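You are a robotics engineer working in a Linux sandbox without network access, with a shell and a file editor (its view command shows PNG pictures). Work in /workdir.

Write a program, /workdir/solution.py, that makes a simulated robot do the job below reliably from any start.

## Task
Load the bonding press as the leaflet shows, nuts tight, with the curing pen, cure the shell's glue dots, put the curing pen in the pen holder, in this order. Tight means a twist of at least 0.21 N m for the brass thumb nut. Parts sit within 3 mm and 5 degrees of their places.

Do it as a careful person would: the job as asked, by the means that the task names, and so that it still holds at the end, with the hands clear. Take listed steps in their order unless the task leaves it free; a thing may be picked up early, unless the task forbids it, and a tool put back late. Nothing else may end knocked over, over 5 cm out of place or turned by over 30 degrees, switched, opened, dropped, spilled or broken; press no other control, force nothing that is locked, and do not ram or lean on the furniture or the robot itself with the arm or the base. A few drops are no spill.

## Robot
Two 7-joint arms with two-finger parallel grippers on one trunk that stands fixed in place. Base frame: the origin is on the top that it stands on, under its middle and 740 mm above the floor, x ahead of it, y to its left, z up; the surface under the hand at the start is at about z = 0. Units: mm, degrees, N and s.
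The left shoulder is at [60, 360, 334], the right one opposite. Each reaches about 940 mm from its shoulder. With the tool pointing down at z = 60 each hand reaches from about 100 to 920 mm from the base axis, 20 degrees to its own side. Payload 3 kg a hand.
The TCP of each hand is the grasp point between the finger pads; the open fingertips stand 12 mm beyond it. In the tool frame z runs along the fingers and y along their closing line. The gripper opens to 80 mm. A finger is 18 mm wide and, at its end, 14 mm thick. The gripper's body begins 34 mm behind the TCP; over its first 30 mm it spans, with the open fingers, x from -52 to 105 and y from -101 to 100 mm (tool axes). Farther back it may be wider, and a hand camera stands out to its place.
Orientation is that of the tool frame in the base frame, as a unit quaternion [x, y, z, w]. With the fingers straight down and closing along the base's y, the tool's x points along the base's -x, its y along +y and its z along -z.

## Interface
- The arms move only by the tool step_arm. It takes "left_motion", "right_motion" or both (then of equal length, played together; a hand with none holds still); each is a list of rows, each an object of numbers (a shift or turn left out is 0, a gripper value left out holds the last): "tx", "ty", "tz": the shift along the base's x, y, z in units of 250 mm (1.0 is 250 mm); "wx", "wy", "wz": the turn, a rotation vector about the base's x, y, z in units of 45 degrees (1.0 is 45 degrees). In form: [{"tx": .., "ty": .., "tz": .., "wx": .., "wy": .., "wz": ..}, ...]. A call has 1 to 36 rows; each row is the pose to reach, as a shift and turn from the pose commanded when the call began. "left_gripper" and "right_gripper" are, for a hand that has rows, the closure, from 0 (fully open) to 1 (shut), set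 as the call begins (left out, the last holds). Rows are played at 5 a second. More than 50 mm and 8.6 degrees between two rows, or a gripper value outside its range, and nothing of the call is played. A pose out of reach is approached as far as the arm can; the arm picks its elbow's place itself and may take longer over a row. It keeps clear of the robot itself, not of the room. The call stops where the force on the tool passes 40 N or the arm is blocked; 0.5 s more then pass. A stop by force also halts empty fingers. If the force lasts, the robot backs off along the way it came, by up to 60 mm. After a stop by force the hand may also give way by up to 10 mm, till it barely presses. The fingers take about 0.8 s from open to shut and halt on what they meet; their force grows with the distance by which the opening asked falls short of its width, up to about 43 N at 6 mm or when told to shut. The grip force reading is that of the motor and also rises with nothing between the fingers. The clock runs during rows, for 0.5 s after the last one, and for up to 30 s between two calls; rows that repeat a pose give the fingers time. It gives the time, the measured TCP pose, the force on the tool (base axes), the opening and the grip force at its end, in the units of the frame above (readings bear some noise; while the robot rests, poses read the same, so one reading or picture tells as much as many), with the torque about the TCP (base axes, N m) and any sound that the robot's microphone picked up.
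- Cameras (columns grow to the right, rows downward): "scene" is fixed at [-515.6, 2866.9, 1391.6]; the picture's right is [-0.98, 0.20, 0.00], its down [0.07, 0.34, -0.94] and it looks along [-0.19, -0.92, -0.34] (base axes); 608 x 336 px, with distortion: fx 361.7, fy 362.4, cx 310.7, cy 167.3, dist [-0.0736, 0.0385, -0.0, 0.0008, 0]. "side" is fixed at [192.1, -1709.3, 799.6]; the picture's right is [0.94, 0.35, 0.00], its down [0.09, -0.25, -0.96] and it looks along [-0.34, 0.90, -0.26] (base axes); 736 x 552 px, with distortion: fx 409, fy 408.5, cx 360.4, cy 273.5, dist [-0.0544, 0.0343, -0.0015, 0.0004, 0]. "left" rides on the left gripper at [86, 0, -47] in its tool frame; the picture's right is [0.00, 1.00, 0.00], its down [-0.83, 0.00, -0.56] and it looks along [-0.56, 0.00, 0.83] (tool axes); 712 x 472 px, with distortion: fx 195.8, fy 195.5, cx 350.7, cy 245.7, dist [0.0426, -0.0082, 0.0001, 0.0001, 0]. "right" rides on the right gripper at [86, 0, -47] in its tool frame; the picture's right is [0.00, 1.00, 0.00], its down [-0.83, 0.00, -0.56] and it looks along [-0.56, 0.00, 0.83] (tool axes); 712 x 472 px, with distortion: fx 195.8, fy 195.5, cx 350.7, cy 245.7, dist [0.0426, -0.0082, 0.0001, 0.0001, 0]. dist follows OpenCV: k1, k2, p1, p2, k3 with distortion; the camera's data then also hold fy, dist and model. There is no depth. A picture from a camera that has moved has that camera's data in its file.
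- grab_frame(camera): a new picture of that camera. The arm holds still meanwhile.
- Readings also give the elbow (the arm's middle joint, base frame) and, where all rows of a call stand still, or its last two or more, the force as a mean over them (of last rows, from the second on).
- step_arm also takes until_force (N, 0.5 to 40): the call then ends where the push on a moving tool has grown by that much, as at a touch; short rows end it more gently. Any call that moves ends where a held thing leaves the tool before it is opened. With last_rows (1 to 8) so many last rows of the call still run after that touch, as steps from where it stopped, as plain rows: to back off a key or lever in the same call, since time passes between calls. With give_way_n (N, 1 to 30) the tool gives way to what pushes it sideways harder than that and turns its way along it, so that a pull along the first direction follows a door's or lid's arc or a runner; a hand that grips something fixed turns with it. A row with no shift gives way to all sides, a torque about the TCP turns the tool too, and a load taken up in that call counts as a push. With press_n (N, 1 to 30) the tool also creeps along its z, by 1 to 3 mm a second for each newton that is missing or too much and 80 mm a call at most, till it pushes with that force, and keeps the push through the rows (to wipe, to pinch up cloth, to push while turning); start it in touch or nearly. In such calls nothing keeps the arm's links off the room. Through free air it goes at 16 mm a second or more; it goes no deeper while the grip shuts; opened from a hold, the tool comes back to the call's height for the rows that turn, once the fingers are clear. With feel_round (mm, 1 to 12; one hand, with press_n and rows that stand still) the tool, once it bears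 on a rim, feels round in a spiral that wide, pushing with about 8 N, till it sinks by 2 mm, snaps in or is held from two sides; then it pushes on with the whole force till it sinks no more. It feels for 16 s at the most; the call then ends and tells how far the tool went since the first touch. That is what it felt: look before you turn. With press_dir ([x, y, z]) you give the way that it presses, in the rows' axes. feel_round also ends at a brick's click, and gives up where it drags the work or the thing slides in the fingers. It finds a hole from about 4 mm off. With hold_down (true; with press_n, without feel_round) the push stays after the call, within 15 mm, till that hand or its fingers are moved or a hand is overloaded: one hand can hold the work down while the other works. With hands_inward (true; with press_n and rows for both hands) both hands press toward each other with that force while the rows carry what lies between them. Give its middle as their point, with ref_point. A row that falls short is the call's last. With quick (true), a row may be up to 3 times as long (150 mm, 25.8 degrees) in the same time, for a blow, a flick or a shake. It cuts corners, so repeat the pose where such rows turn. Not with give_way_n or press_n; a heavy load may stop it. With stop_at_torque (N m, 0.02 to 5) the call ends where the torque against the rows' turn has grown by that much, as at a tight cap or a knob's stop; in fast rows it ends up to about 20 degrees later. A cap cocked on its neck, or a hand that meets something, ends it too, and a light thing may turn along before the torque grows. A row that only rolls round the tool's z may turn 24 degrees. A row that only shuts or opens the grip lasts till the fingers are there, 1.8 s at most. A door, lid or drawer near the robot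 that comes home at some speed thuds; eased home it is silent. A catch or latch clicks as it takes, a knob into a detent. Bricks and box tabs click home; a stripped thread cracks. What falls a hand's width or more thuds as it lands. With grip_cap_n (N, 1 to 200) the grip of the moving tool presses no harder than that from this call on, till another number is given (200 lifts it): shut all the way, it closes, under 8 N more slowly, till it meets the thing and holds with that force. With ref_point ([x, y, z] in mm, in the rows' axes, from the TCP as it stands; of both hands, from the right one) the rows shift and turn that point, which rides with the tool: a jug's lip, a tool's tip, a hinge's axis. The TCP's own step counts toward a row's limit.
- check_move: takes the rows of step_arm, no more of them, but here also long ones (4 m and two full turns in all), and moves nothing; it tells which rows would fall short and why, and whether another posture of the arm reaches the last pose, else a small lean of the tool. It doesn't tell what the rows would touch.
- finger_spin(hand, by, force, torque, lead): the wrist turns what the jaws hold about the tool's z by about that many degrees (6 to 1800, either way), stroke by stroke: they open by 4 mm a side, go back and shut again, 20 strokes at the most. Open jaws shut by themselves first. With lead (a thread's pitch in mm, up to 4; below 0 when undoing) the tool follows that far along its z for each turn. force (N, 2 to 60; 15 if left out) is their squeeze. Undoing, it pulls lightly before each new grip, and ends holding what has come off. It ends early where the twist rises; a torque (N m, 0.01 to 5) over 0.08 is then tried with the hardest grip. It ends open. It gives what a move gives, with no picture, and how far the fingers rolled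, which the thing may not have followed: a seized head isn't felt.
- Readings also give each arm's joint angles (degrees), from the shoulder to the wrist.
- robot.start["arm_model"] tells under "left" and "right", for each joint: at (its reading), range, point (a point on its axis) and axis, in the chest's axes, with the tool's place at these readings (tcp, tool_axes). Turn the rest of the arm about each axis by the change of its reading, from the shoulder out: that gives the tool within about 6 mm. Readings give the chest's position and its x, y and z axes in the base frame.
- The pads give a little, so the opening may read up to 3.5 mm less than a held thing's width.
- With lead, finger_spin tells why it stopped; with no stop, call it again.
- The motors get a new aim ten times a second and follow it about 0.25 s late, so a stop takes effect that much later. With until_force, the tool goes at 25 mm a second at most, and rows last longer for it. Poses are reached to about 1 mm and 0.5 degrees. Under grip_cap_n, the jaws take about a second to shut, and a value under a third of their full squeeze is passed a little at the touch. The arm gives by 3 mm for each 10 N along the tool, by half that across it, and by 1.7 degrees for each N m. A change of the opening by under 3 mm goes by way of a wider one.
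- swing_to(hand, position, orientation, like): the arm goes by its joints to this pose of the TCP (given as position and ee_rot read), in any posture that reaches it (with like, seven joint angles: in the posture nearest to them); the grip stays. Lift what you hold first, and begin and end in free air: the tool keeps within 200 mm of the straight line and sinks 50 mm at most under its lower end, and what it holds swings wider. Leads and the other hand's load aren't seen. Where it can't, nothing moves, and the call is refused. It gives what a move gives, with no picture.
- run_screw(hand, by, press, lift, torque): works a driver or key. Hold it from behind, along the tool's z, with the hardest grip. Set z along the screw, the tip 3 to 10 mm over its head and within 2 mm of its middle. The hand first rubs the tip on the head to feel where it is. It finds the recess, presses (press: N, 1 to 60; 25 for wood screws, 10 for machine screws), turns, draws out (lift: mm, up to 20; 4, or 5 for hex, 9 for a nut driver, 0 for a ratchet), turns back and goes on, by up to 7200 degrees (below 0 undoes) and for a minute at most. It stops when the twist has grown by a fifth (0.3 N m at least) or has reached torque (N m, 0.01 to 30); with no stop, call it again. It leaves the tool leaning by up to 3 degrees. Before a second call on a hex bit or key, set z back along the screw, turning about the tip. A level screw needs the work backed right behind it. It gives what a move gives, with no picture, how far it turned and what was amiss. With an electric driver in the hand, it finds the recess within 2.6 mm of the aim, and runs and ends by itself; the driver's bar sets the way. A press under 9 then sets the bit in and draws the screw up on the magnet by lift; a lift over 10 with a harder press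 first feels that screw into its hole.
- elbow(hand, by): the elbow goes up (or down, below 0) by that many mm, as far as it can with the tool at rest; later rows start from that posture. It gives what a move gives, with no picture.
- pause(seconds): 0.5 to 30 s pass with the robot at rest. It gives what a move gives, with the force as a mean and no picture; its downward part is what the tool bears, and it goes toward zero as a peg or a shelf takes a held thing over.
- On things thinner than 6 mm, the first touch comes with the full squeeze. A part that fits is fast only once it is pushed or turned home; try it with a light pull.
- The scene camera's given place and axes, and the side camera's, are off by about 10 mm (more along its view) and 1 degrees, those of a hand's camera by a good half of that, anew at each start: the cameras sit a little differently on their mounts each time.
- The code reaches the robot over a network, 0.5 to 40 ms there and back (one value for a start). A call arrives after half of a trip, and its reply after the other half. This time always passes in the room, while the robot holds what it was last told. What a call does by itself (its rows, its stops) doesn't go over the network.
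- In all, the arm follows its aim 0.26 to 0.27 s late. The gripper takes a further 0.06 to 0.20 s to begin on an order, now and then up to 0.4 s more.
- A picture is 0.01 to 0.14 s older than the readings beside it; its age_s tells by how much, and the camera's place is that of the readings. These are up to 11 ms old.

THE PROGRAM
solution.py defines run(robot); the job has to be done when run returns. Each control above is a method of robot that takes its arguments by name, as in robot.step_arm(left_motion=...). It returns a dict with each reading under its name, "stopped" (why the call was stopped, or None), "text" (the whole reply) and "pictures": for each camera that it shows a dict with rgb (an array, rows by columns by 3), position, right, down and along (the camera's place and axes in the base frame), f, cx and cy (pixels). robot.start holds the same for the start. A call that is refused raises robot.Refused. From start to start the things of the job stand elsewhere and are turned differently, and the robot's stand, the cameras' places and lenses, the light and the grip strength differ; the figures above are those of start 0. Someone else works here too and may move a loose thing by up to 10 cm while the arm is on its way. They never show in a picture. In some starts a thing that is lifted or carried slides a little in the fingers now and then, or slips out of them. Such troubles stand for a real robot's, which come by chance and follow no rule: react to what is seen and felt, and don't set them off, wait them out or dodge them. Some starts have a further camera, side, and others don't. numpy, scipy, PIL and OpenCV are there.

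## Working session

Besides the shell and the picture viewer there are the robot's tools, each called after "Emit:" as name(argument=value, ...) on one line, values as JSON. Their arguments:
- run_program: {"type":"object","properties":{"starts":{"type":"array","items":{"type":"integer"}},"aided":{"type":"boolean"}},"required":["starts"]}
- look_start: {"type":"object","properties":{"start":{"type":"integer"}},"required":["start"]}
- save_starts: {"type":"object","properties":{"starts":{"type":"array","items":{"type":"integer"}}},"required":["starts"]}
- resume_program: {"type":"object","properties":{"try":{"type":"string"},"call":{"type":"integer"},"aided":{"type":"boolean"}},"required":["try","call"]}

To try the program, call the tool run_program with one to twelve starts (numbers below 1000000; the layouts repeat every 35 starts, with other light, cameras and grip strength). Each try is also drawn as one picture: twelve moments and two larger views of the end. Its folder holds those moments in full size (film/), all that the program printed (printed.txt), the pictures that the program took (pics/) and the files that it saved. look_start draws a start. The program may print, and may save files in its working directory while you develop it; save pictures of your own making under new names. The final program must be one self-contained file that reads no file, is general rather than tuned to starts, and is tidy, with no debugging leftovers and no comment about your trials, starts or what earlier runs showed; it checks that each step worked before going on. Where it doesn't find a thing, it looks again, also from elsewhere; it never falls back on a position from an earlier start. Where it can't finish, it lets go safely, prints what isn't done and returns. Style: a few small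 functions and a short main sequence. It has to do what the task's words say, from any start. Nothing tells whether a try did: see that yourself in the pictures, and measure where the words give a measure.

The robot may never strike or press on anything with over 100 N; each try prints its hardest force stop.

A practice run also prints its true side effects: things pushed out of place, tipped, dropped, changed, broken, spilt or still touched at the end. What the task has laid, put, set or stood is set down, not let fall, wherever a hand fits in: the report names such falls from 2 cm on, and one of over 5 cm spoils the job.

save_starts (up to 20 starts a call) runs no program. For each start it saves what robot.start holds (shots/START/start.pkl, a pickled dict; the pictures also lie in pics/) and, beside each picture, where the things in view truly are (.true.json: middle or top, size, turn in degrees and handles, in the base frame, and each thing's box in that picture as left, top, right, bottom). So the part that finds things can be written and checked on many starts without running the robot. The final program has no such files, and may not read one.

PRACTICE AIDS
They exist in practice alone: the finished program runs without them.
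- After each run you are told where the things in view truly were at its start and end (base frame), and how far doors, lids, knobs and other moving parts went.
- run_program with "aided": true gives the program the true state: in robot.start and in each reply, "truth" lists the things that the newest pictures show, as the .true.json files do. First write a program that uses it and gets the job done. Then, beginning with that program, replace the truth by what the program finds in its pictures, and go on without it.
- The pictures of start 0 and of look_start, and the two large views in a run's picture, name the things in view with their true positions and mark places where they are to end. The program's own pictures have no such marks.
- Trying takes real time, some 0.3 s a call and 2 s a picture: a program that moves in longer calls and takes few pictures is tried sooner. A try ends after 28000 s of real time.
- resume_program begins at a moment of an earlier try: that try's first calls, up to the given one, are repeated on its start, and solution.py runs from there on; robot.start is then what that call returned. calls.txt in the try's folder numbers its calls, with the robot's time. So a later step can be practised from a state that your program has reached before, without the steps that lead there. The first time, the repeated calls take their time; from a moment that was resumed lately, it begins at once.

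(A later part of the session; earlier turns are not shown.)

View /workdir/v/a.png

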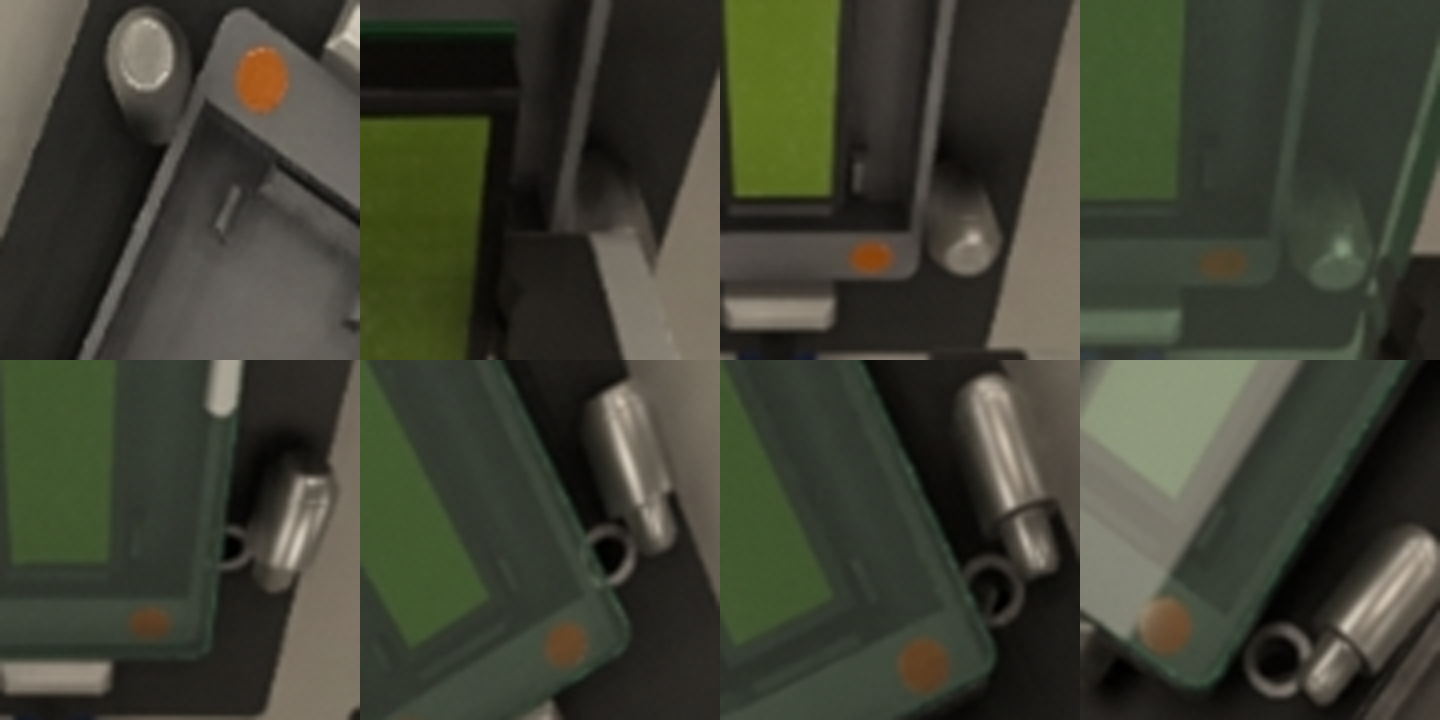

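```bash
cd /workdir; ./lg2 057_start130 90 3000 170 | grep -v "choose\|True (\|move_aside\|load pin\|find_near\|-> #\|-> width" | awk '$1<1100 || $1>1900' | head -100
```

```text
 94 -> <press [275.1 150.4 0. ] y90.0>
 109 -> [r w30 (98.4,213.0,24.0 y130 l-20)->(238.6,186.4,78.0 y60 l-20)] 
 120 -> <pin [98.1 211.9 0. ] s0.43 m0.28>TRUE[97.0, 213.0, 16.0] y-40.0 t0 z[0.0, 31.0]
 141 STOP r (238.2,185.5,87.8 y60 l-20) F [-0.6, 0.4, -0.5] 4 : 
 145 STOP r (237.6,184.0,78.7 y61 l-21) F [-0.6, 0.1, -0.6] 6 sank
 148 -> <pin [238.8 187.5 54. ] s0.77 m0.00> off [0.1 1.1 0. ] TRUE[239.0, 186.0, 70.0] y-109.0 t0 z[54.0, 85.0]
 148 -> [r w30 (85.8,154.7,24.0 y-10 l10)->(311.6,186.4,78.0 y0 l10)] 
 153 -> <pin [84.8 154.7 0. ] s0.45 m0.35>TRUE[85.0, 155.0, 16.0] y-63.0 t0 z[0.0, 31.0]
 177 STOP r (310.9,185.7,77.9 y-0 l10) F [-0.3, -0.2, 0.6] 8 : 
 180 -> <pin [311.1 185.9 54. ] s1.00 m0.00> off [-0.5 -0.5 0. ] TRUE[311.0, 186.0, 70.0] y-53.0 t0 z[54.0, 85.0]
 180 -> [r w30 (370.9,336.2,24.0 y-170 l10)->(311.6,114.4,78.0 y60 l10)] 
 231 -> KNOWN locating_pin<pin [370.4 336.2 0. ] s0.44 m0.00> TRUE ((371.0, 336.0, 16.0), 169.0, 0, (0.0, 31.0))
 231 !! recheck the pin is not where it was
 231 !! load the pin is not where it was
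 231 -> [l w30 (370.4,336.2,24.0 y-60 l10)->(311.6,114.4,78.0 y0 l10)] 
 235 -> <pin [370.5 336.3 0. ] s0.44 m0.00>TRUE[371.0, 336.0, 16.0] y169.0 t0 z[0.0, 31.0]
 259 STOP l (310.6,114.6,80.8 y-0 l10) F [0.1, -0.2, -0.8] 6 : 
 264 -> <pin [312.1 114.2 54. ] s1.00 m0.00> off [0.5 -0.2 0. ] TRUE[312.0, 115.0, 70.0] y-131.0 t0 z[54.0, 85.0]
 264 -> [l w21 (220.6,466.6,24.0 y80 l55)->(235.6,109.2,78.0 y-120 l55)] 
 269 -> <pin [219.1 460.5 0. ] s0.87 m0.77>TRUE[219.0, 461.0, 16.0] y-35.0 t0 z[0.0, 31.0]
 286 SOUND heard: thud
 286 STOP l (361.5,341.2,154.3 y-17 l55) F [0.2, 0.1, 0.3] 17 : the held thing left the tool 
 286 !! load the pin slipped out of the fingers
 297 -> KNOWN locating_pin<pin [311.6 114.4 54. ]>P TRUE ((312.0, 115.0, 70.0), -131.0, 0, (54.0, 85.0)) ((462.0, 433.0, 25.0), 100.0, 90, (16.0, 35.0))
 297 survey [[60 300 25] [30 400 10] [5 500 5] [-20 270 30] [-30 470 5] [-60 400 15]]
 346 -> [#46 #47 #48 #49 #50 #51] 
 392 survey [[45 330 20] [18 480 15] [0 330 20] [-14 480 15] [-45 520 15] [-40 330 20]]
 440 -> [#68 #69 #70 #71 #72 #73] 
 615 STOP l (81.5,-114.6,294.3 y-27 l10) F [0.4, 0.1, -1.3] (row 11: meets the other arm; short by 20.0 mm and 2.0 degrees) [73.0, -7.0, 11.3, 131.4, 11.2, 61.6, 50.9]
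 638 -> KNOWN locating_pin<pin [311.6 114.4 54. ]>P TRUE 
 638 survey [[60 300 25] [30 400 10] [5 500 5] [-20 270 30] [-30 470 5] [-60 400 15]]
 697 -> [#101 #102 #103 #104 #105 #106] 
 760 survey [[45 330 20] [18 480 15] [0 330 20] [-14 480 15] [-45 520 15] [-40 330 20]]
 817 -> [#123 #124 #125 #126 #127 #128] 
 907 -> KNOWN locating_pin<pin [311.6 114.4 54. ]>P TRUE 
 907 survey [[60 300 25] [30 400 10] [5 500 5] [-20 270 30] [-30 470 5] [-60 400 15]]
 959 -> [#150 #151 #152 #153 #154 #155] 
 978 -> [r w30 (306.3,196.0,79.5 y-35 l-20)->(234.4,107.0,79.5 y-120 l70)] 
 982 -> <pin [314.5 190.3 64. ] y144.9 s0.18 m0.00>TRUE[311.0, 186.0, 70.0] y-53.0 t0 z[54.0, 85.0]
 1007 STOP r (234.0,108.0,157.2 y-120 l70) F [-0.6, 0.3, 1.2] (row 23: joint 5 at its end ; short by 36.0 mm) [70.8, 6.8, 2.0, 151.9, -163.5, 49.6, -6.8]
 1007 !! load the right hand could not get to [235. 107. 120.]
 1007 put_back right
 1023 STOP r (250.2,-45.4,21.8 y30 l-20) F [0.1, -0.1, 0.3] 2 : 
 1054 -> KNOWN locating_pin<pin [260. -40.5 0. ] s0.47 m0.52> TRUE ((260.0, -40.0, 16.0), 19.0, 0, (0.0, 31.0)) ((462.0, 433.0, 25.0), 100.0, 90, (16.0, 35.0))
 1054 -> [r w30 (260.0,-40.5,24.0 y100 l10)->(238.6,114.4,78.0 y120 l10)] 
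 1059 -> <pin [260.1 -40. 0. ] s0.47 m0.52>TRUE[260.0, -40.0, 16.0] y19.0 t0 z[0.0, 31.0]
 1082 STOP r (238.2,114.9,77.9 y120 l10) F [0.1, -0.3, 0.4] 8 : 
 1085 -> <pin [238.5 114.4 54. ] s0.98 m0.00> off [-0.1 0. 0. ] TRUE[238.0, 115.0, 70.0] y39.0 t0 z[54.0, 85.0]
 1085 load shell
 1908 -> KNOWN fallen_pin<pin [254.9 194. 77. ] y3.1 s0.35 m1.62> TRUE ((462.0, 433.0, 25.0), 100.0, 90, (16.0, 35.0))
 1908 !! load the fingers did not get hold of the fallen pin
 1908 load shell
 1919 -> [r w22 (254.9,194.0,93.2 y-177 l30)->(390.0,-379.6,16.2 y90 l30)] 
 1929 -> <pin [254.8 195. 77. ] y-7.8 s0.35 m1.62>TRUE[238.0, 186.0, 70.0] y-109.0 t0 z[54.0, 85.0]
 1953 -> <pin [311.5 191.8 54. ] s0.68 m0.00> off [-0.2 5.4 0. ] TRUE[312.0, 114.0, 70.0] y-136.0 t0 z[54.0, 85.0]
 1994 -> KNOWN fallen_pin<pin [296.4 192.9 77. ] y162.6 s0.31 m1.89> TRUE ((462.0, 433.0, 25.0), 100.0, 90, (16.0, 35.0))
 1994 !! load the fingers did not get hold of the fallen pin
 1994 load shell
 2008 -> [r w22 (296.4,192.9,93.2 y163 l10)->(390.0,-379.6,16.2 y30 l10)] 
 2019 -> <pin [296.4 192.9 77. ] y162.6 s0.31 m1.89>TRUE[238.0, 186.0, 70.0] y-109.0 t0 z[54.0, 85.0]
 2040 -> <pin [311.8 191.8 54. ] s0.69 m0.00> off [0.2 5.4 0. ] TRUE[312.0, 114.0, 70.0] y-136.0 t0 z[54.0, 85.0]
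 2082 -> KNOWN fallen_pin<pin [301.7 109.2 77. ] y-153.7 s0.33 m0.00> TRUE ((462.0, 433.0, 25.0), 100.0, 90, (16.0, 35.0))
 2082 !! load the fingers did not get hold of the fallen pin
 2082 load shell
 2097 -> [r w24 (301.7,109.2,90.5 y26 l0)->(260.0,-39.6,13.5 y90 l-0)] 
 2108 -> <pin [301.4 107.3 77. ] y-147.4 s0.33 m0.00>TRUE[312.0, 114.0, 70.0] y-136.0 t0 z[54.0, 85.0]
 2157 -> KNOWN fallen_pin<pin [296.5 192.5 77. ] y162.3 s0.33 m1.73> TRUE ((462.0, 433.0, 25.0), 100.0, 90, (16.0, 35.0))
 2157 !! load the fingers did not get hold of the fallen pin
 2157 load shell
 2170 -> [r w22 (296.5,192.5,93.2 y162 l10)->(390.0,-379.6,16.2 y30 l10)] 
 2180 -> <pin [296.5 192.5 77. ] y162.3 s0.33 m1.73>TRUE[238.0, 186.0, 70.0] y-109.0 t0 z[54.0, 85.0]
 2205 -> <pin [311.8 192. 54. ] s0.68 m0.00> off [0.2 5.6 0. ] TRUE[312.0, 114.0, 70.0] y-135.0 t0 z[54.0, 85.0]
 2247 -> KNOWN fallen_pin<pin [253.8 194.7 77. ] y2.5 s0.38 m1.62> TRUE ((462.0, 433.0, 25.0), 100.0, 90, (16.0, 35.0))
 2247 !! load the fingers did not get hold of the fallen pin
 2247 load shell
 2247 slide <pin [253.8 194.7 77. ] y2.5 s0.38 m1.62> [10.4 -38.6 0. ]
 2270 -> <pin [253.8 194.7 77. ] y2.5 s0.38 m1.62>TRUE[238.0, 186.0, 70.0] y-109.0 t0 z[54.0, 85.0]
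 2275 STOP r (254.4,195.2,96.1 y123 l0) F [-0.7, -0.2, -0.2] 12 : 
 2288 -> <pin [310.9 191.7 54. ] s0.61 m0.00> off [-0.8 5.2 0. ] TRUE[312.0, 114.0, 70.0] y-135.0 t0 z[54.0, 85.0]
 2326 -> KNOWN fallen_pin<pin [295.8 194.1 77. ] y-178.3 s0.31 m2.00> TRUE ((462.0, 433.0, 25.0), 100.0, 90, (16.0, 35.0))
 2338 -> [r w42 (295.8,194.1,93.2 y92 l15)->(370.0,-19.6,16.2 y150 l15)] 
 2348 -> <pin [297.9 192.2 77. ] y-178.0 s0.31 m2.00>TRUE[238.0, 186.0, 70.0] y-135.0 t0 z[54.0, 85.0]
 2372 -> <pin [311.6 191.7 54. ] s0.71 m0.00> off [0. 5.2 0. ] TRUE[312.0, 114.0, 70.0] y-135.0 t0 z[54.0, 85.0]
 2372 nudge <pin [311.6 191.7 54. ] s0.71 m0.00> <pin [311.6 186.4 54. ]>
 2372 slide <pin [311.6 191.7 54. ] s0.71 m0.00> [0. -6.2 0. ]
 2385 STOP r (311.3,191.5,89.1 y112 l-0) F [0.9, -0.9, 0.7] 12 : 
 2396 -> <pin [311.5 191.7 54. ] s0.63 m0.00> off [-0.2 5.2 0. ] TRUE[312.0, 114.0, 70.0] y-133.0 t0 z[54.0, 85.0]
 2438 -> KNOWN fallen_pin<pin [296.4 194.4 77. ] y179.7 s0.30 m1.79> TRUE ((462.0, 433.0, 25.0), 100.0, 90, (16.0, 35.0))
 2438 !! load the fingers did not get hold of the fallen pin
 2438 load shell
 2450 slide <pin [296.4 194.4 77. ] y179.7 s0.30 m1.79> [-10.4 -38.6 0. ]
 2462 -> <pin [296.4 194.4 77. ] y179.7 s0.30 m1.79>TRUE[238.0, 186.0, 70.0] y-135.0 t0 z[54.0, 85.0]
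 2481 -> <pin [311.8 191.7 54. ] s0.65 m0.00> off [0.2 5.2 0. ] TRUE[312.0, 114.0, 70.0] y-135.0 t0 z[54.0, 85.0]
 2507 -> KNOWN fallen_pin<pin [246.9 110.2 77. ] y-26.9 s0.33 m0.00> TRUE ((462.0, 433.0, 25.0), 100.0, 90, (16.0, 35.0))
 2507 -> [r w30 (255.8,105.7,93.2 y-27 l35)->(320.8,186.4,79.5 y-180 l-55)] 
 2511 -> <pin [246.8 109.7 77. ] y-30.6 s0.33 m0.00>TRUE[238.0, 115.0, 70.0] y39.0 t0 z[54.0, 85.0]
 2549 -> KNOWN fallen_pin<pin [255.9 106.9 77. ] y-11.1 s0.32 m1.58> TRUE ((462.0, 433.0, 25.0), 100.0, 90, (16.0, 35.0))
 2549 !! load the fingers did not get hold of the fallen pin
 2549 load shell
 2549 -> [r w22 (255.9,106.9,93.2 y169 l40)->(270.0,-109.6,16.2 y90 l40)] 
```

```bash
cd /workdir; sed -n '110,150p' src/p3_things.py | cut -c1-200; grep -h "^ *[0-9]* *-> <locating pin\|^ *[0-9]* *-> <pin .* off " runs/05[2347]_start*/log.txt | grep " off " | grep -o " s[01]\.[0-9]*" | sort | uniq -c | tr '\n' ' ' | tr -s ' '; echo; grep -h "KNOWN fallen_pin" runs/04*/log.txt runs/05[0-4]*/log.txt | sed 's/.*KNOWN fallen_pin//' | cut -c1-110 | awk '!s[substr($0,1,16)]++' | head -40; ls -la runs/057_start130/ | head; sed -n '/^def channel/,/^def /p' src/p2_vision.py
```

```text
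           [(0, 0, 18, 0, 122)], 0, .3, 55, 70, 5)
LYING_PIN = Kind('fallen pin', flanks([(-6, 5.5), (13, 5.5)], 7, 'shine'),
                 flanks([(-15.5, 0), (-15.5, 3.6), (-5.5, 3.6), (-5.5, 6.3), (9, 6.3), (15.3, 4.3), (15.3, 0)], 7, 'shine')
                 + [band(-5.5, 7, 'shine', signed=False)], [(0, 0, 31, 14, 14)], 360, .3, then=PIN, faint=.85, favour=.16)
LYING_PEN = Kind('fallen pen', [rectangle(92, 18, 9, 'purple', middle=(15, 0)), rectangle(6, 18, 15, 'light', middle=(-29, 0))],
                 flanks([(-31, 0), (-31, 9), (57, 9), (61, 5), (61, 0)], 9, 'purple') + [band(-27.5, 9, 'light')],
                 [(0, 0, 122, 18, 18)], 360, .4, then=PEN)
UPTURNED_PIN = Kind('upturned pin', [], [circles(MIDDLE, 2.6, 31, 'shine'), circles(MIDDLE, 7, 21, 'shine')],
                    PIN.solids, 0, .25, then=LYING_PIN, roll=70, favour=.12)
NUT_ON_RIM = Kind('nut on its rim', [rectangle(13, 28, 14, 'brass')],
                  flanks([(-7, 0), (-7, 8), (-2.5, 8), (-2.5, 14), (7.5, 14), (7.5, 0)], 14, 'brass'),
                  [(0, 0, 14, 28, 28)], 360, .3, then=NUT, roll=70)
UPTURNED_NUT = Kind('upturned nut', NUT.marks, [circles(MIDDLE, 14, 9, 'brass', FAR), NUT.edges[1]],
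                    NUT.solids, 0, .4, then=NUT_ON_RIM, roll=78, favour=-.05)
DISPLAY_ON_END = Kind('display on its end', [], [], [(0, 0, 9, 26, 64)], 360, then=DISPLAY, roll=82)
UPTURNED_DISPLAY = Kind('upturned display', [rectangle(64, 26, 9, 'pine')], [rectangle(64, 26, 8, 'pine')],
                        DISPLAY.solids, 180, .3, then=DISPLAY_ON_END)
SHELL_ON_END = Kind('shell on its end', [], [], [(0, 0, 13, 58, 104)], 360, then=SHELL, roll=85)
UPTURNED_SHELL = Kind('upturned shell', [rectangle(104, 58, 12, 'slate')], [rectangle(104, 58, 12, 'slate')],
                      SHELL.solids, 180, .3, then=SHELL_ON_END)
FALLEN = {PIN: [LYING_PIN, UPTURNED_PIN], PEN: [LYING_PEN], NUT: [NUT_ON_RIM, UPTURNED_NUT],
          DISPLAY: [UPTURNED_DISPLAY], SHELL: [UPTURNED_SHELL]}
# The edges that show best in the fingers and on the press, where they are not the usual ones.
IN_HAND = {PIN: [circles(MIDDLE, 4.8, 30.6, 'shine', sign=0)], PEN: [circles(MIDDLE, 7, 122, 'dark', FAR)]}
IN_PLACE = {PIN: [circles(MIDDLE, 4.7, 30.2, 'shine', NEAR)]}
LEAFLET = Kind('leaflet', [rectangle(116, 40, 40, 'dark', middle=(100, 22)), rectangle(80, 40, 44, 'dark', middle=(-100, 24))],
               [line([(205, 0), (-205, 0)], 0, 'light', spacing=7), slanted(rectangle(114, 64, 0, 'dark'), 101, 46)],
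               wedge(440, 265), 360, .25)
CARD = Kind('card', [rectangle(140, 12, 0, 'dark')], [rectangle(140, 12, 3, 'dark')], wedge(210, 125), 360)
PRESS = Kind('press', [], [], [(0, 0, 200, 120, 8), (0, 0, 188, 106, DECK), (56, 0, 9, 22, 85), (-56, 0, 9, 22, 85)]
             + [(x, y, 10, 0, 111) for x, y in STUDS] + [(x, y, 13, 0, DECK + 2) for x, y in HOLES])
HOLDER = Kind('pen holder', [], [], [(0, 0, 80, 80, 10), (0, 0, 38, 0, 55)])
ARM_BASE = Kind('arm base', [], [], [(0, 0, 140, 0, 430), (0, 0, 168, 0, 2), (-60, 0, 186, 196, 25), (-70, 0, 170, 140, 140)])
TRUNK = Kind('trunk', [], [], [(0, 0, 104, 0, 330), (0, 0, 124, 0, 2), (-96, 0, 110, 0, 900)])
WALL = Kind('wall', [], [], [(470, 0, 100, 1900, 45), (560, 0, 140, 1900, 900)])  # from the press
SEATS = {PIN: [(*hole, DECK - 10) for hole in HOLES], SHELL: [(0, 0, DECK)], DISPLAY: [(0, 0, SHELL_FLOOR)],
         GLASS: [(0, 0, SHELL_RIM)], PLATE: [(0, 0, GLASS_TOP)], NUT: [(*stud, STUD_START) for stud in STUDS]}


def measure(kind, p, yaw, views):
    """Fits a thing that stands level; the glass may also lie on its rest, at any slope."""
 1 s0.26 1 s0.30 1 s0.32 1 s0.34 1 s0.37 3 s0.38 2 s0.39 2 s0.40 2 s0.41 1 s0.44 1 s0.46 1 s0.48 1 s0.49 2 s0.52 2 s0.55 1 s0.58 1 s0.60 1 s0.61 1 s0.63 2 s0.65 1 s0.67 4 s0.68 1 s0.69 3 s0.70 3 s0.71 1 s0.72 1 s0.74 1 s0.75 1 s0.77 1 s0.78 1 s0.84 2 s0.86 1 s0.87 1 s0.88 1 s0.89 3 s0.90 3 s0.91 1 s0.92 4 s0.93 3 s0.94 5 s0.95 2 s0.96 12 s0.97 21 s0.98 44 s0.99 57 s1.00 
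<pin [412.6 126.8   0. ] y-149.2 s0.50 m1.97> TRUE ((413.0, 127.0, 7.0), -58.0, 90, (-3.0, 17.0))
<pin [310.5   4.5  64. ] y86.3 s0.64 m3.02> TRUE ((310.0, 5.0, 71.0), 1.0, 90, (62.0, 80.0))
<pin [491.8 377.8   0. ] y34.5 s0.36 m1.22> TRUE ((492.0, 378.0, 7.0), -58.0, 90, (-3.0, 17.0))
<pin [465.5 -84.3   0. ] y25.1 s0.43 m1.29> TRUE ((465.0, -84.0, 7.0), 115.0, 90, (-3.0, 17.0))
<pin [489.8 377.8   0. ] y-31.4 s0.43 m1.33> TRUE ((489.0, 378.0, 7.0), 60.0, 90, (-3.0, 17.0))
<pin [216.2  41.4   0. ] y99.5 s0.54 m1.38> TRUE ((216.0, 42.0, 7.0), -172.0, 90, (-2.0, 16.0))
<pin [506.9 300.9   0. ] y63.4 s0.50 m1.20> TRUE ((507.0, 301.0, 7.0), -27.0, 90, (-2.0, 16.0))
<pin [369.8 130.8   0. ] y-89.1 s0.45 m1.42> TRUE ((370.0, 131.0, 7.0), 180.0, 90, (-1.0, 15.0))
<pin [360.   -0.5   0. ] y-88.8 s0.42 m1.21> TRUE ((360.0, 0.0, 7.0), -180.0, 90, (-1.0, 15.0))
<pin [575.6 178.2   0. ] y117.1 s0.47 m1.59> TRUE ((576.0, 178.0, 7.0), -152.0, 90, (-1.0, 15.0))
<pin [430.6 169.9   0. ] y0.6 s0.44 m1.84> TRUE ((431.0, 170.0, 7.0), 90.0, 90, (-1.0, 15.0))
<pin [259.6 237.9   0. ] y-90.9 s0.51 m1.69> TRUE ((260.0, 238.0, 7.0), -179.0, 90, (-1.0, 15.0))
<pin [310.7 191.2   0. ] y-61.1 s0.45 m1.15> TRUE ((311.0, 191.0, 7.0), -150.0, 90, (-2.0, 16.0))
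<pin [516.8 171.3   0. ] y-122.6 s0.43 m1.43> TRUE ((517.0, 171.0, 7.0), 150.0, 90, (0.0, 14.0))
<pin [390.1 -90.5   0. ] y119.4 s0.38 m1.14> TRUE ((390.0, -90.0, 7.0), 30.0, 90, (-1.0, 15.0))
<pin [402.5 -74.5   0. ] y123.7 s0.35 m1.31> TRUE ((403.0, -75.0, 7.0), -150.0, 90, (-3.0, 17.0))
<pin [389.6 -82.1   0. ] y119.1 s0.36 m1.11> TRUE ((390.0, -82.0, 7.0), -150.0, 90, (-2.0, 16.0))
<pin [399.2 -69.1   0. ] y123.4 s0.32 m1.16> TRUE ((400.0, -69.0, 7.0), 36.0, 90, (-1.0, 15.0))
<pin [385.2 -75.3   0. ] y125.1 s0.36 m1.36> TRUE ((385.0, -75.0, 7.0), 37.0, 90, (-1.0, 15.0))
<pin [381.9 -81.    0. ] y125.7 s0.35 m1.22> TRUE ((382.0, -81.0, 7.0), 37.0, 90, (-3.0, 17.0))
<pin [382.3 -81.5   0. ] y125.7 s0.43 m1.28> TRUE ((383.0, -81.0, 7.0), 37.0, 90, (-3.0, 17.0))
<pin [382.5 -82.3   0. ] y126.0 s0.41 m1.30> TRUE ((383.0, -82.0, 7.0), 37.0, 90, (-3.0, 17.0))
<pin [380.6 -60.9   0. ] y129.1 s0.39 m1.26> TRUE ((381.0, -60.0, 7.0), -139.0, 90, (-1.0, 15.0))
<pin [398.3 112.1   0. ] y-72.0 s0.43 m1.42> TRUE ((394.0, 122.0, 7.0), 162.0, 90, (-1.0, 15.0))
<pin [401.2 121.4   0. ] y93.7 s0.32 m1.21> TRUE ((400.0, 130.0, 7.0), 161.0, 90, (-1.0, 15.0))
<pin [394.5 137.5   0. ] y-110.3 s0.40 m1.24> TRUE ((394.0, 138.0, 7.0), 161.0, 90, (-3.0, 17.0))
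<pin [460.5 190.6   0. ] y145.7 s0.31 m1.74> TRUE ((460.0, 191.0, 7.0), 59.0, 90, (-3.0, 17.0))
<pin [459.9 189.6   0. ] y144.3 s0.31 m1.94> TRUE ((460.0, 190.0, 7.0), 55.0, 90, (-3.0, 17.0))
<pin [459.8 188.9   0. ] y141.7 s0.36 m1.86> TRUE ((460.0, 190.0, 7.0), 54.0, 90, (-3.0, 17.0))
<pin [250.9  45.1  64. ] y93.4 s0.66 m3.09> TRUE ((251.0, 45.0, 71.0), 3.0, 90, (61.0, 81.0))
<pin [460.4 189.6   0. ] y146.0 s0.30 m2.08> TRUE ((460.0, 190.0, 7.0), 60.0, 90, (-3.0, 17.0))
<pin [461.3 188.8   0. ] y142.9 s0.33 m1.90> TRUE ((461.0, 189.0, 7.0), 56.0, 90, (-3.0, 17.0))
<pin [368.3 143.7   0. ] y114.9 s0.39 m1.04> TRUE ((369.0, 144.0, 7.0), -150.0, 90, (-3.0, 17.0))
<pin [407.3 115.7   0. ] y83.7 s0.42 m1.45> TRUE ((407.0, 116.0, 7.0), 172.0, 90, (-2.0, 16.0))
total 176360
drwxr-xr-x   4 agent agent      4096 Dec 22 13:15 .
drwxr-xr-x 191 agent agent      4096 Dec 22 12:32 ..
-rw-r--r--   1 agent agent     44201 Jan  1  1970 calls.txt
drwxr-xr-x   2 agent agent      4096 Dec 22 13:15 film
-rw-r--r--   1 agent agent   1304093 Jan  1  1970 film.png
-rw-r--r--   1 agent agent    105195 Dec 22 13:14 log.txt
drwxr-xr-x   2 agent agent     36864 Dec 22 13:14 pics
-rw-r--r--   1 agent agent 178963442 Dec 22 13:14 pics.pkl
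-rw-r--r--   1 agent agent      1299 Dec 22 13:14 printed.txt
def channel(view, name):
    """How strongly each pixel shows a colour, about 1 for the real thing; the other names give brightness."""
    rgb = view.rgb / np.float32(view.hand.white)
    if name not in COLOURS:
        grey = rgb @ np.float32([1, 1, 1]) / 3
        if name == 'shine':  # the same in the shade as in the light
            return 5 * np.log(np.maximum(grey, .4))
        return (grey - 1) * {'light': 2, 'dark': -2}[name]
    low, high, usual = COLOURS[name]
    rgb = cv2.GaussianBlur(rgb, (0, 0), .6)
    hue, saturation, value = cv2.split(cv2.cvtColor(rgb, cv2.COLOR_RGB2HSV))
    strength = np.maximum(rgb @ np.float32([-.69, 1, -.31]), 0) if name == 'teal' else saturation * value
    strength *= np.clip(((high - low) / 2 - abs(wrap(hue - (low + high) / 2))) / 8 + .5, 0, 1) / usual
    if name == 'brass':  # its glare burns out red and green alike
        strength[(np.minimum(view.rgb[..., 0], view.rgb[..., 1]) > 235) & (saturation > .12)] = 1.5
    return strength


def bench_colour(views):
```

```bash
cd /workdir; awk '$1>=286 && $1<=400' runs/057_start130/log.txt | grep -v -- '-> \[\] ' | cut -c1-150 | awk '!s[$0]++' | head -24; awk '$1>=1085 && $1<=1230' runs/057_start130/log.txt | grep -v -- '-> \[\] ' | cut -c1-170 | awk '!s[$0]++' | head -50; sed -n '/^class Chart/,/^def [a-z]/p' src/p2_vision.py
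```

```text
  286  SOUND heard: thud
  286  STOP l (361.5,341.2,154.3 y-17 l55) F [0.2, 0.1, 0.3] 17 : the held thing left the tool 
  286  !! load the locating pin slipped out of the fingers
  287 find_near locating pin [361.5 341.2 154.3]
  297  search locating pin [#43 #44 #45] 2 0.60
  297  search fallen pin [#43 #44 #45] 2 0.60
  297  search upturned pin [#43 #44 #45] 2 0.60
  297  dark_patches locating pin [#43 #44 #45]
  297  ->  KNOWN locating_pin<pin [311.6 114.4  54. ]>P TRUE ((312.0, 115.0, 70.0), -131.0, 0, (54.0, 85.0)) ((462.0, 433.0, 25.0), 100.0, 90, (16.0, 
  297 load locating pin
  297  survey [[60 300 25] [30 400 10] [5 500 5] [-20 270 30] [-30 470 5] [-60 400 15]]
  346   -> [#46 #47 #48 #49 #50 #51] 
  346  search locating pin [#46 #47 #48 #49 #50 #51] 2 0.60
  346  search fallen pin [#46 #47 #48 #49 #50 #51] 2 0.60
  346   -> [<pin [319.1 117.4  64. ] y-102.9 s0.39 m1.53> <pin [233.3 191.8  64. ] y-106.0 s0.34 m1.43>] 
  346  search upturned pin [#46 #47 #48 #49 #50 #51] 2 0.60
  346  dark_patches locating pin [#46 #47 #48 #49 #50 #51]
  365  search locating pin [#60 #61 #62 #63] 1 0.90
  365  search fallen pin [#60 #61 #62 #63] 1 0.90
  365  search upturned pin [#60 #61 #62 #63] 1 0.90
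  392  search locating pin [#64 #65 #66 #67] 1 0.90
  392  search fallen pin [#64 #65 #66 #67] 1 0.90
  392  search upturned pin [#64 #65 #66 #67] 1 0.90
  392  survey [[45 330 20] [18 480 15] [0 330 20] [-14 480 15] [-45 520 15] [-40 330 20]]
 1085  measure_at <pin [238.6 114.4  54. ]> [#178]
 1085   -> <pin [238.5 114.4  54. ] s0.98 m0.00> off [-0.1  0.   0. ] TRUE[238.0, 115.0, 70.0] y39.0 t0 z[54.0, 85.0]
 1085 load shell
 1085  choose <shell [451.9 102.7   0. ] y81.3 s0.65 m0.57> [<shell [275.1 150.4  64. ] y90.0>] [ ]
 1085  bring_out <shell [451.9 102.7   0. ] y81.3 s0.65 m0.57>
 1085   move_aside <shell [451.9 102.7   0. ] y81.3 s0.65 m0.57> shell [    ]
 1085    choose <shell [451.9 102.7   0. ] y81.3 s0.65 m0.57> [] [    ]
 1085    -> False 
 1103   slide <shell [451.9 102.7   0. ] y81.3 s0.65 m0.57> [ -65.  -112.6    0. ]
 1116    recheck <shell [451.9 102.7   0. ] y81.3 s0.65 m0.57> #179
 1116     ->  <shell [452.1 102.7   0. ] y81.2 s0.65 m0.57>TRUE[452.0, 103.0, 7.0] y-99.0 t0 z[0.0, 13.0]
 1123    STOP r (451.7,102.7,15.2 y21 l-0) F [1.6, -0.4, 0.4] 10 :  
 1132    -> True 
 1132   find_near shell [406.6  23.8   0. ]
 1142    search shell [#180 #181 #182] 2 0.60
 1142     -> [<shell [388.5  -7.9   0. ] y81.6 s0.78 m0.78> <shell [375.1 -96.8   0. ] y81.3 s0.41 m0.42>] 
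 1142    search upturned shell [#180 #181 #182] 2 0.60
 1142     -> [<shell [388.3  -8.2   0. ] y81.4 s0.33 m0.30>] 
 1142    dark_patches shell [#180 #181 #182]
 1142     -> [<shell [366.6 -38.2   0. ] y0.0>] 
 1154    search shell [#183 #184 #185 #186] 1 0.90
 1154     -> [<shell [388.4  -7.8   0. ] y81.4 s0.71 m0.80>] 
 1154    search upturned shell [#183 #184 #185 #186] 1 0.90
 1154     -> [<shell [388.3  -7.9   0. ] y81.5 s0.30 m0.35>] 
 1154    ->  KNOWN shell<shell [388.4  -7.8   0. ] y81.4 s0.71 m0.80> TRUE ((388.0, -8.0, 7.0), -98.0, 0, (0.0, 13.0))
 1154   -> True 
 1154  choose <shell [388.4  -7.8   0. ] y81.4 s0.71 m0.80> [<shell [275.1 150.4  64. ] y90.0>] [ ]
 1154   -> [r w76 (388.4,-7.8,16.0 y81 l0)->(275.1,150.4,80.0 y90 l-0)] 
 1154  take [r w76 (388.4,-7.8,16.0 y81 l0)->(275.1,150.4,80.0 y90 l-0)]
 1157   recheck <shell [388.4  -7.8   0. ] y81.4 s0.71 m0.80> #187
 1157    ->  <shell [388.5  -8.3   0. ] y81.6 s0.71 m0.80>TRUE[388.0, -8.0, 7.0] y-98.0 t0 z[0.0, 13.0]
 1171   ->  width 56.9 force 37.9
 1174  lower right <shell [275.1 150.4  64. ] y90.0>
 1174   check_hold right
 1174    ->  #188 w56.9 held [-1.1  0.  16.4] centre [275.3 152.7 115.1] TRUE[275.0, 153.0, 115.0] y-90.0 t1 z[108.0, 122.0]
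 1182   STOP r (274.5,149.4,80.5 y90 l-0) F [0.4, 0.2, 0.4] 13 :  
 1182   -> True (274.5,149.4,80.5 y90 l-0) F[0.4, 0.2, 0.4]
 1185  measure_at <shell [275.1 150.4  64. ] y90.0> [#189]
 1185   -> <shell [275.1 150.2  64. ] y89.9 s0.72 m0.00> off [ 0.  -0.2  0. ] TRUE[275.0, 150.0, 71.0] y-90.0 t0 z[64.0, 77.0]
 1185  check_pins
 1187   find_near locating pin [311.6 186.4  54. ]
 1195    measure_at <pin [311.6 186.4  54. ]> [#191 #192 #193]
 1195     -> <pin [311.6 191.5  54. ] s0.72 m0.00> off [0.  5.1 0. ] TRUE[312.0, 115.0, 70.0] y-131.0 t0 z[54.0, 85.0]
 1195    nudge <pin [311.6 191.5  54. ] s0.72 m0.00> <pin [311.6 186.4  54. ]>
 1195     slide <pin [311.6 191.5  54. ] s0.72 m0.00> [ 0.  -6.1  0. ]
 1206      STOP r (312.0,191.4,89.1 y113 l0) F [0.0, -1.2, -0.5] 12 :  
 1209      -> True 
 1209     -> True 
 1217    measure_at <pin [311.6 186.4  54. ]> [#194 #195 #196]
 1217     -> <pin [311.5 191.8  54. ] s0.71 m0.00> off [-0.2  5.4  0. ] TRUE[312.0, 115.0, 70.0] y-131.0 t0 z[54.0, 85.0]
class Chart:
    """A level patch of the room, drawn from the views that look at each of its points most squarely."""

    def __init__(self, centre, half, cell):
        self.cell, self.level = cell, centre[2]
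        self.x, self.y = (centre[k] + cell * np.arange(-(half[k] // cell), half[k] // cell + 1) for k in (0, 1))

    def points(self, z):
        x, y = np.meshgrid(self.x, self.y, indexing='ij')
        return np.stack([x, y, np.full_like(x, self.level + z, float)], -1)

    def lookup(self, view, z):
        """The column, row and remoteness of each point in a view, filled in from every eighth point."""
        x, y = np.meshgrid(*(axis[0] + 8 * self.cell * np.arange(len(axis) // 8 + 2) for axis in (self.x, self.y)), indexing='ij')
        points = np.stack([x, y, np.full_like(x, self.level + z, float)], -1)
        coarse = np.float32(np.dstack([view.pixels(points), view.remoteness(points)]))
        return cv2.split(cv2.warpAffine(coarse, np.eye(2, 3) * 8, (len(self.y), len(self.x))))

    def draw(self, views, z, name, count=3, least=1, treat=lambda layer: layer):
        """The median of a channel over the best views at each point; 0 where too few see it."""
        costs = np.full((count, len(self.x), len(self.y)), np.inf, np.float32)
        layers = np.zeros_like(costs)
        for view in views:
            u, v, cost = self.lookup(view, z)
            layer = treat(cv2.remap(channel(view, name), u, v, cv2.INTER_LINEAR, borderMode=cv2.BORDER_REPLICATE))
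            cost[cv2.remap(np.uint8(view.open), u, v, cv2.INTER_NEAREST) == 0] = np.inf
            for k in range(count):  # sorts it in among the best so far
                better = cost < costs[k]
                costs[k], cost = np.minimum(cost, costs[k]), np.maximum(cost, costs[k])
                layers[k], layer = np.where(better, layer, layers[k]), np.where(better, layers[k], layer)
        seen = np.isfinite(costs)
        return np.median(np.where(seen, layers, layers[0]), 0) * seen[least - 1]

    def spots(self, views, z, sign, radius):
        """How much lighter (or darker) each point is than the circle round it, in the direction where that is least."""
        def treat(layer):
            layer = cv2.GaussianBlur(sign * layer, (0, 0), radius / 4.5 / self.cell)
            shifts = [np.round(heading(a)[:2] * radius / self.cell).astype(int) for a in range(0, 180, 30)]
            return layer - np.max([np.roll(layer, s, (0, 1)) + np.roll(layer, -s, (0, 1)) for s in shifts], 0) / 2
        return self.draw(views, z, 'shine', 5, 2, treat)

    def kernel(self, edge, yaw, reach):
        radius = int((np.linalg.norm(edge.points[:, :2], axis=1).max() + reach) / self.cell) + 2
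        kernel = np.zeros((2 * radius + 1,) * 2, np.float32)
        for shift in np.array([-1, -.5, .5, 1]) * reach:
            cells = np.round(turn(yaw).apply(edge.points + shift * edge.normals)[:, :2] / self.cell).astype(int) + radius
            np.add.at(kernel, tuple(cells.T), -np.sign(shift) / 2 / len(cells))
        return cv2.GaussianBlur(kernel, (0, 0), .6)

    def match(self, views, edges, yaws, reach=4.):
        """At each point, how well the worst of the edges matches at the best of the yaws, and that yaw."""
        images = [self.draw(views, float(edge.points[0, 2]), edge.channel) for edge in edges]
        images = [np.minimum(image, 1) if edge.channel in COLOURS else image for image, edge in zip(images, edges)]
        best, best_yaws = np.full_like(images[0], -9), np.zeros_like(images[0])
        for yaw in yaws:
            scores = np.min([cv2.filter2D(image, -1, self.kernel(edge, yaw, reach)) for image, edge in zip(images, edges)], 0)
            best_yaws[scores > best] = yaw
            best = np.maximum(best, scores)
        return best, best_yaws

    def peaks(self, scores, yaws, count=1, apart=20):
        """The highest scores, each with its place and yaw."""
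        scores, points, found = scores.copy(), self.points(0), []
        for _ in range(count):
            cell = np.unravel_index(scores.argmax(), scores.shape)
            found.append((float(scores[cell]), points[cell], float(yaws[cell])))
            scores[np.linalg.norm(points - points[cell], axis=-1) < apart] = -9
        return found


# ---------------------------------------------------------------- the press and the cameras' mounts

DECK = 64.  # the height of the press's deck
HOLES = corners(36, 36.5)  # in the press's frame, whose x runs from stud to stud
STUDS = [(78, 0), (-78, 0)]
RING = [circles(MIDDLE, 6.25, DECK, 'light'), circles(MIDDLE, 4.25, DECK, 'light', sign=-1)]


def ring_pixels(view, p, yaw):
```

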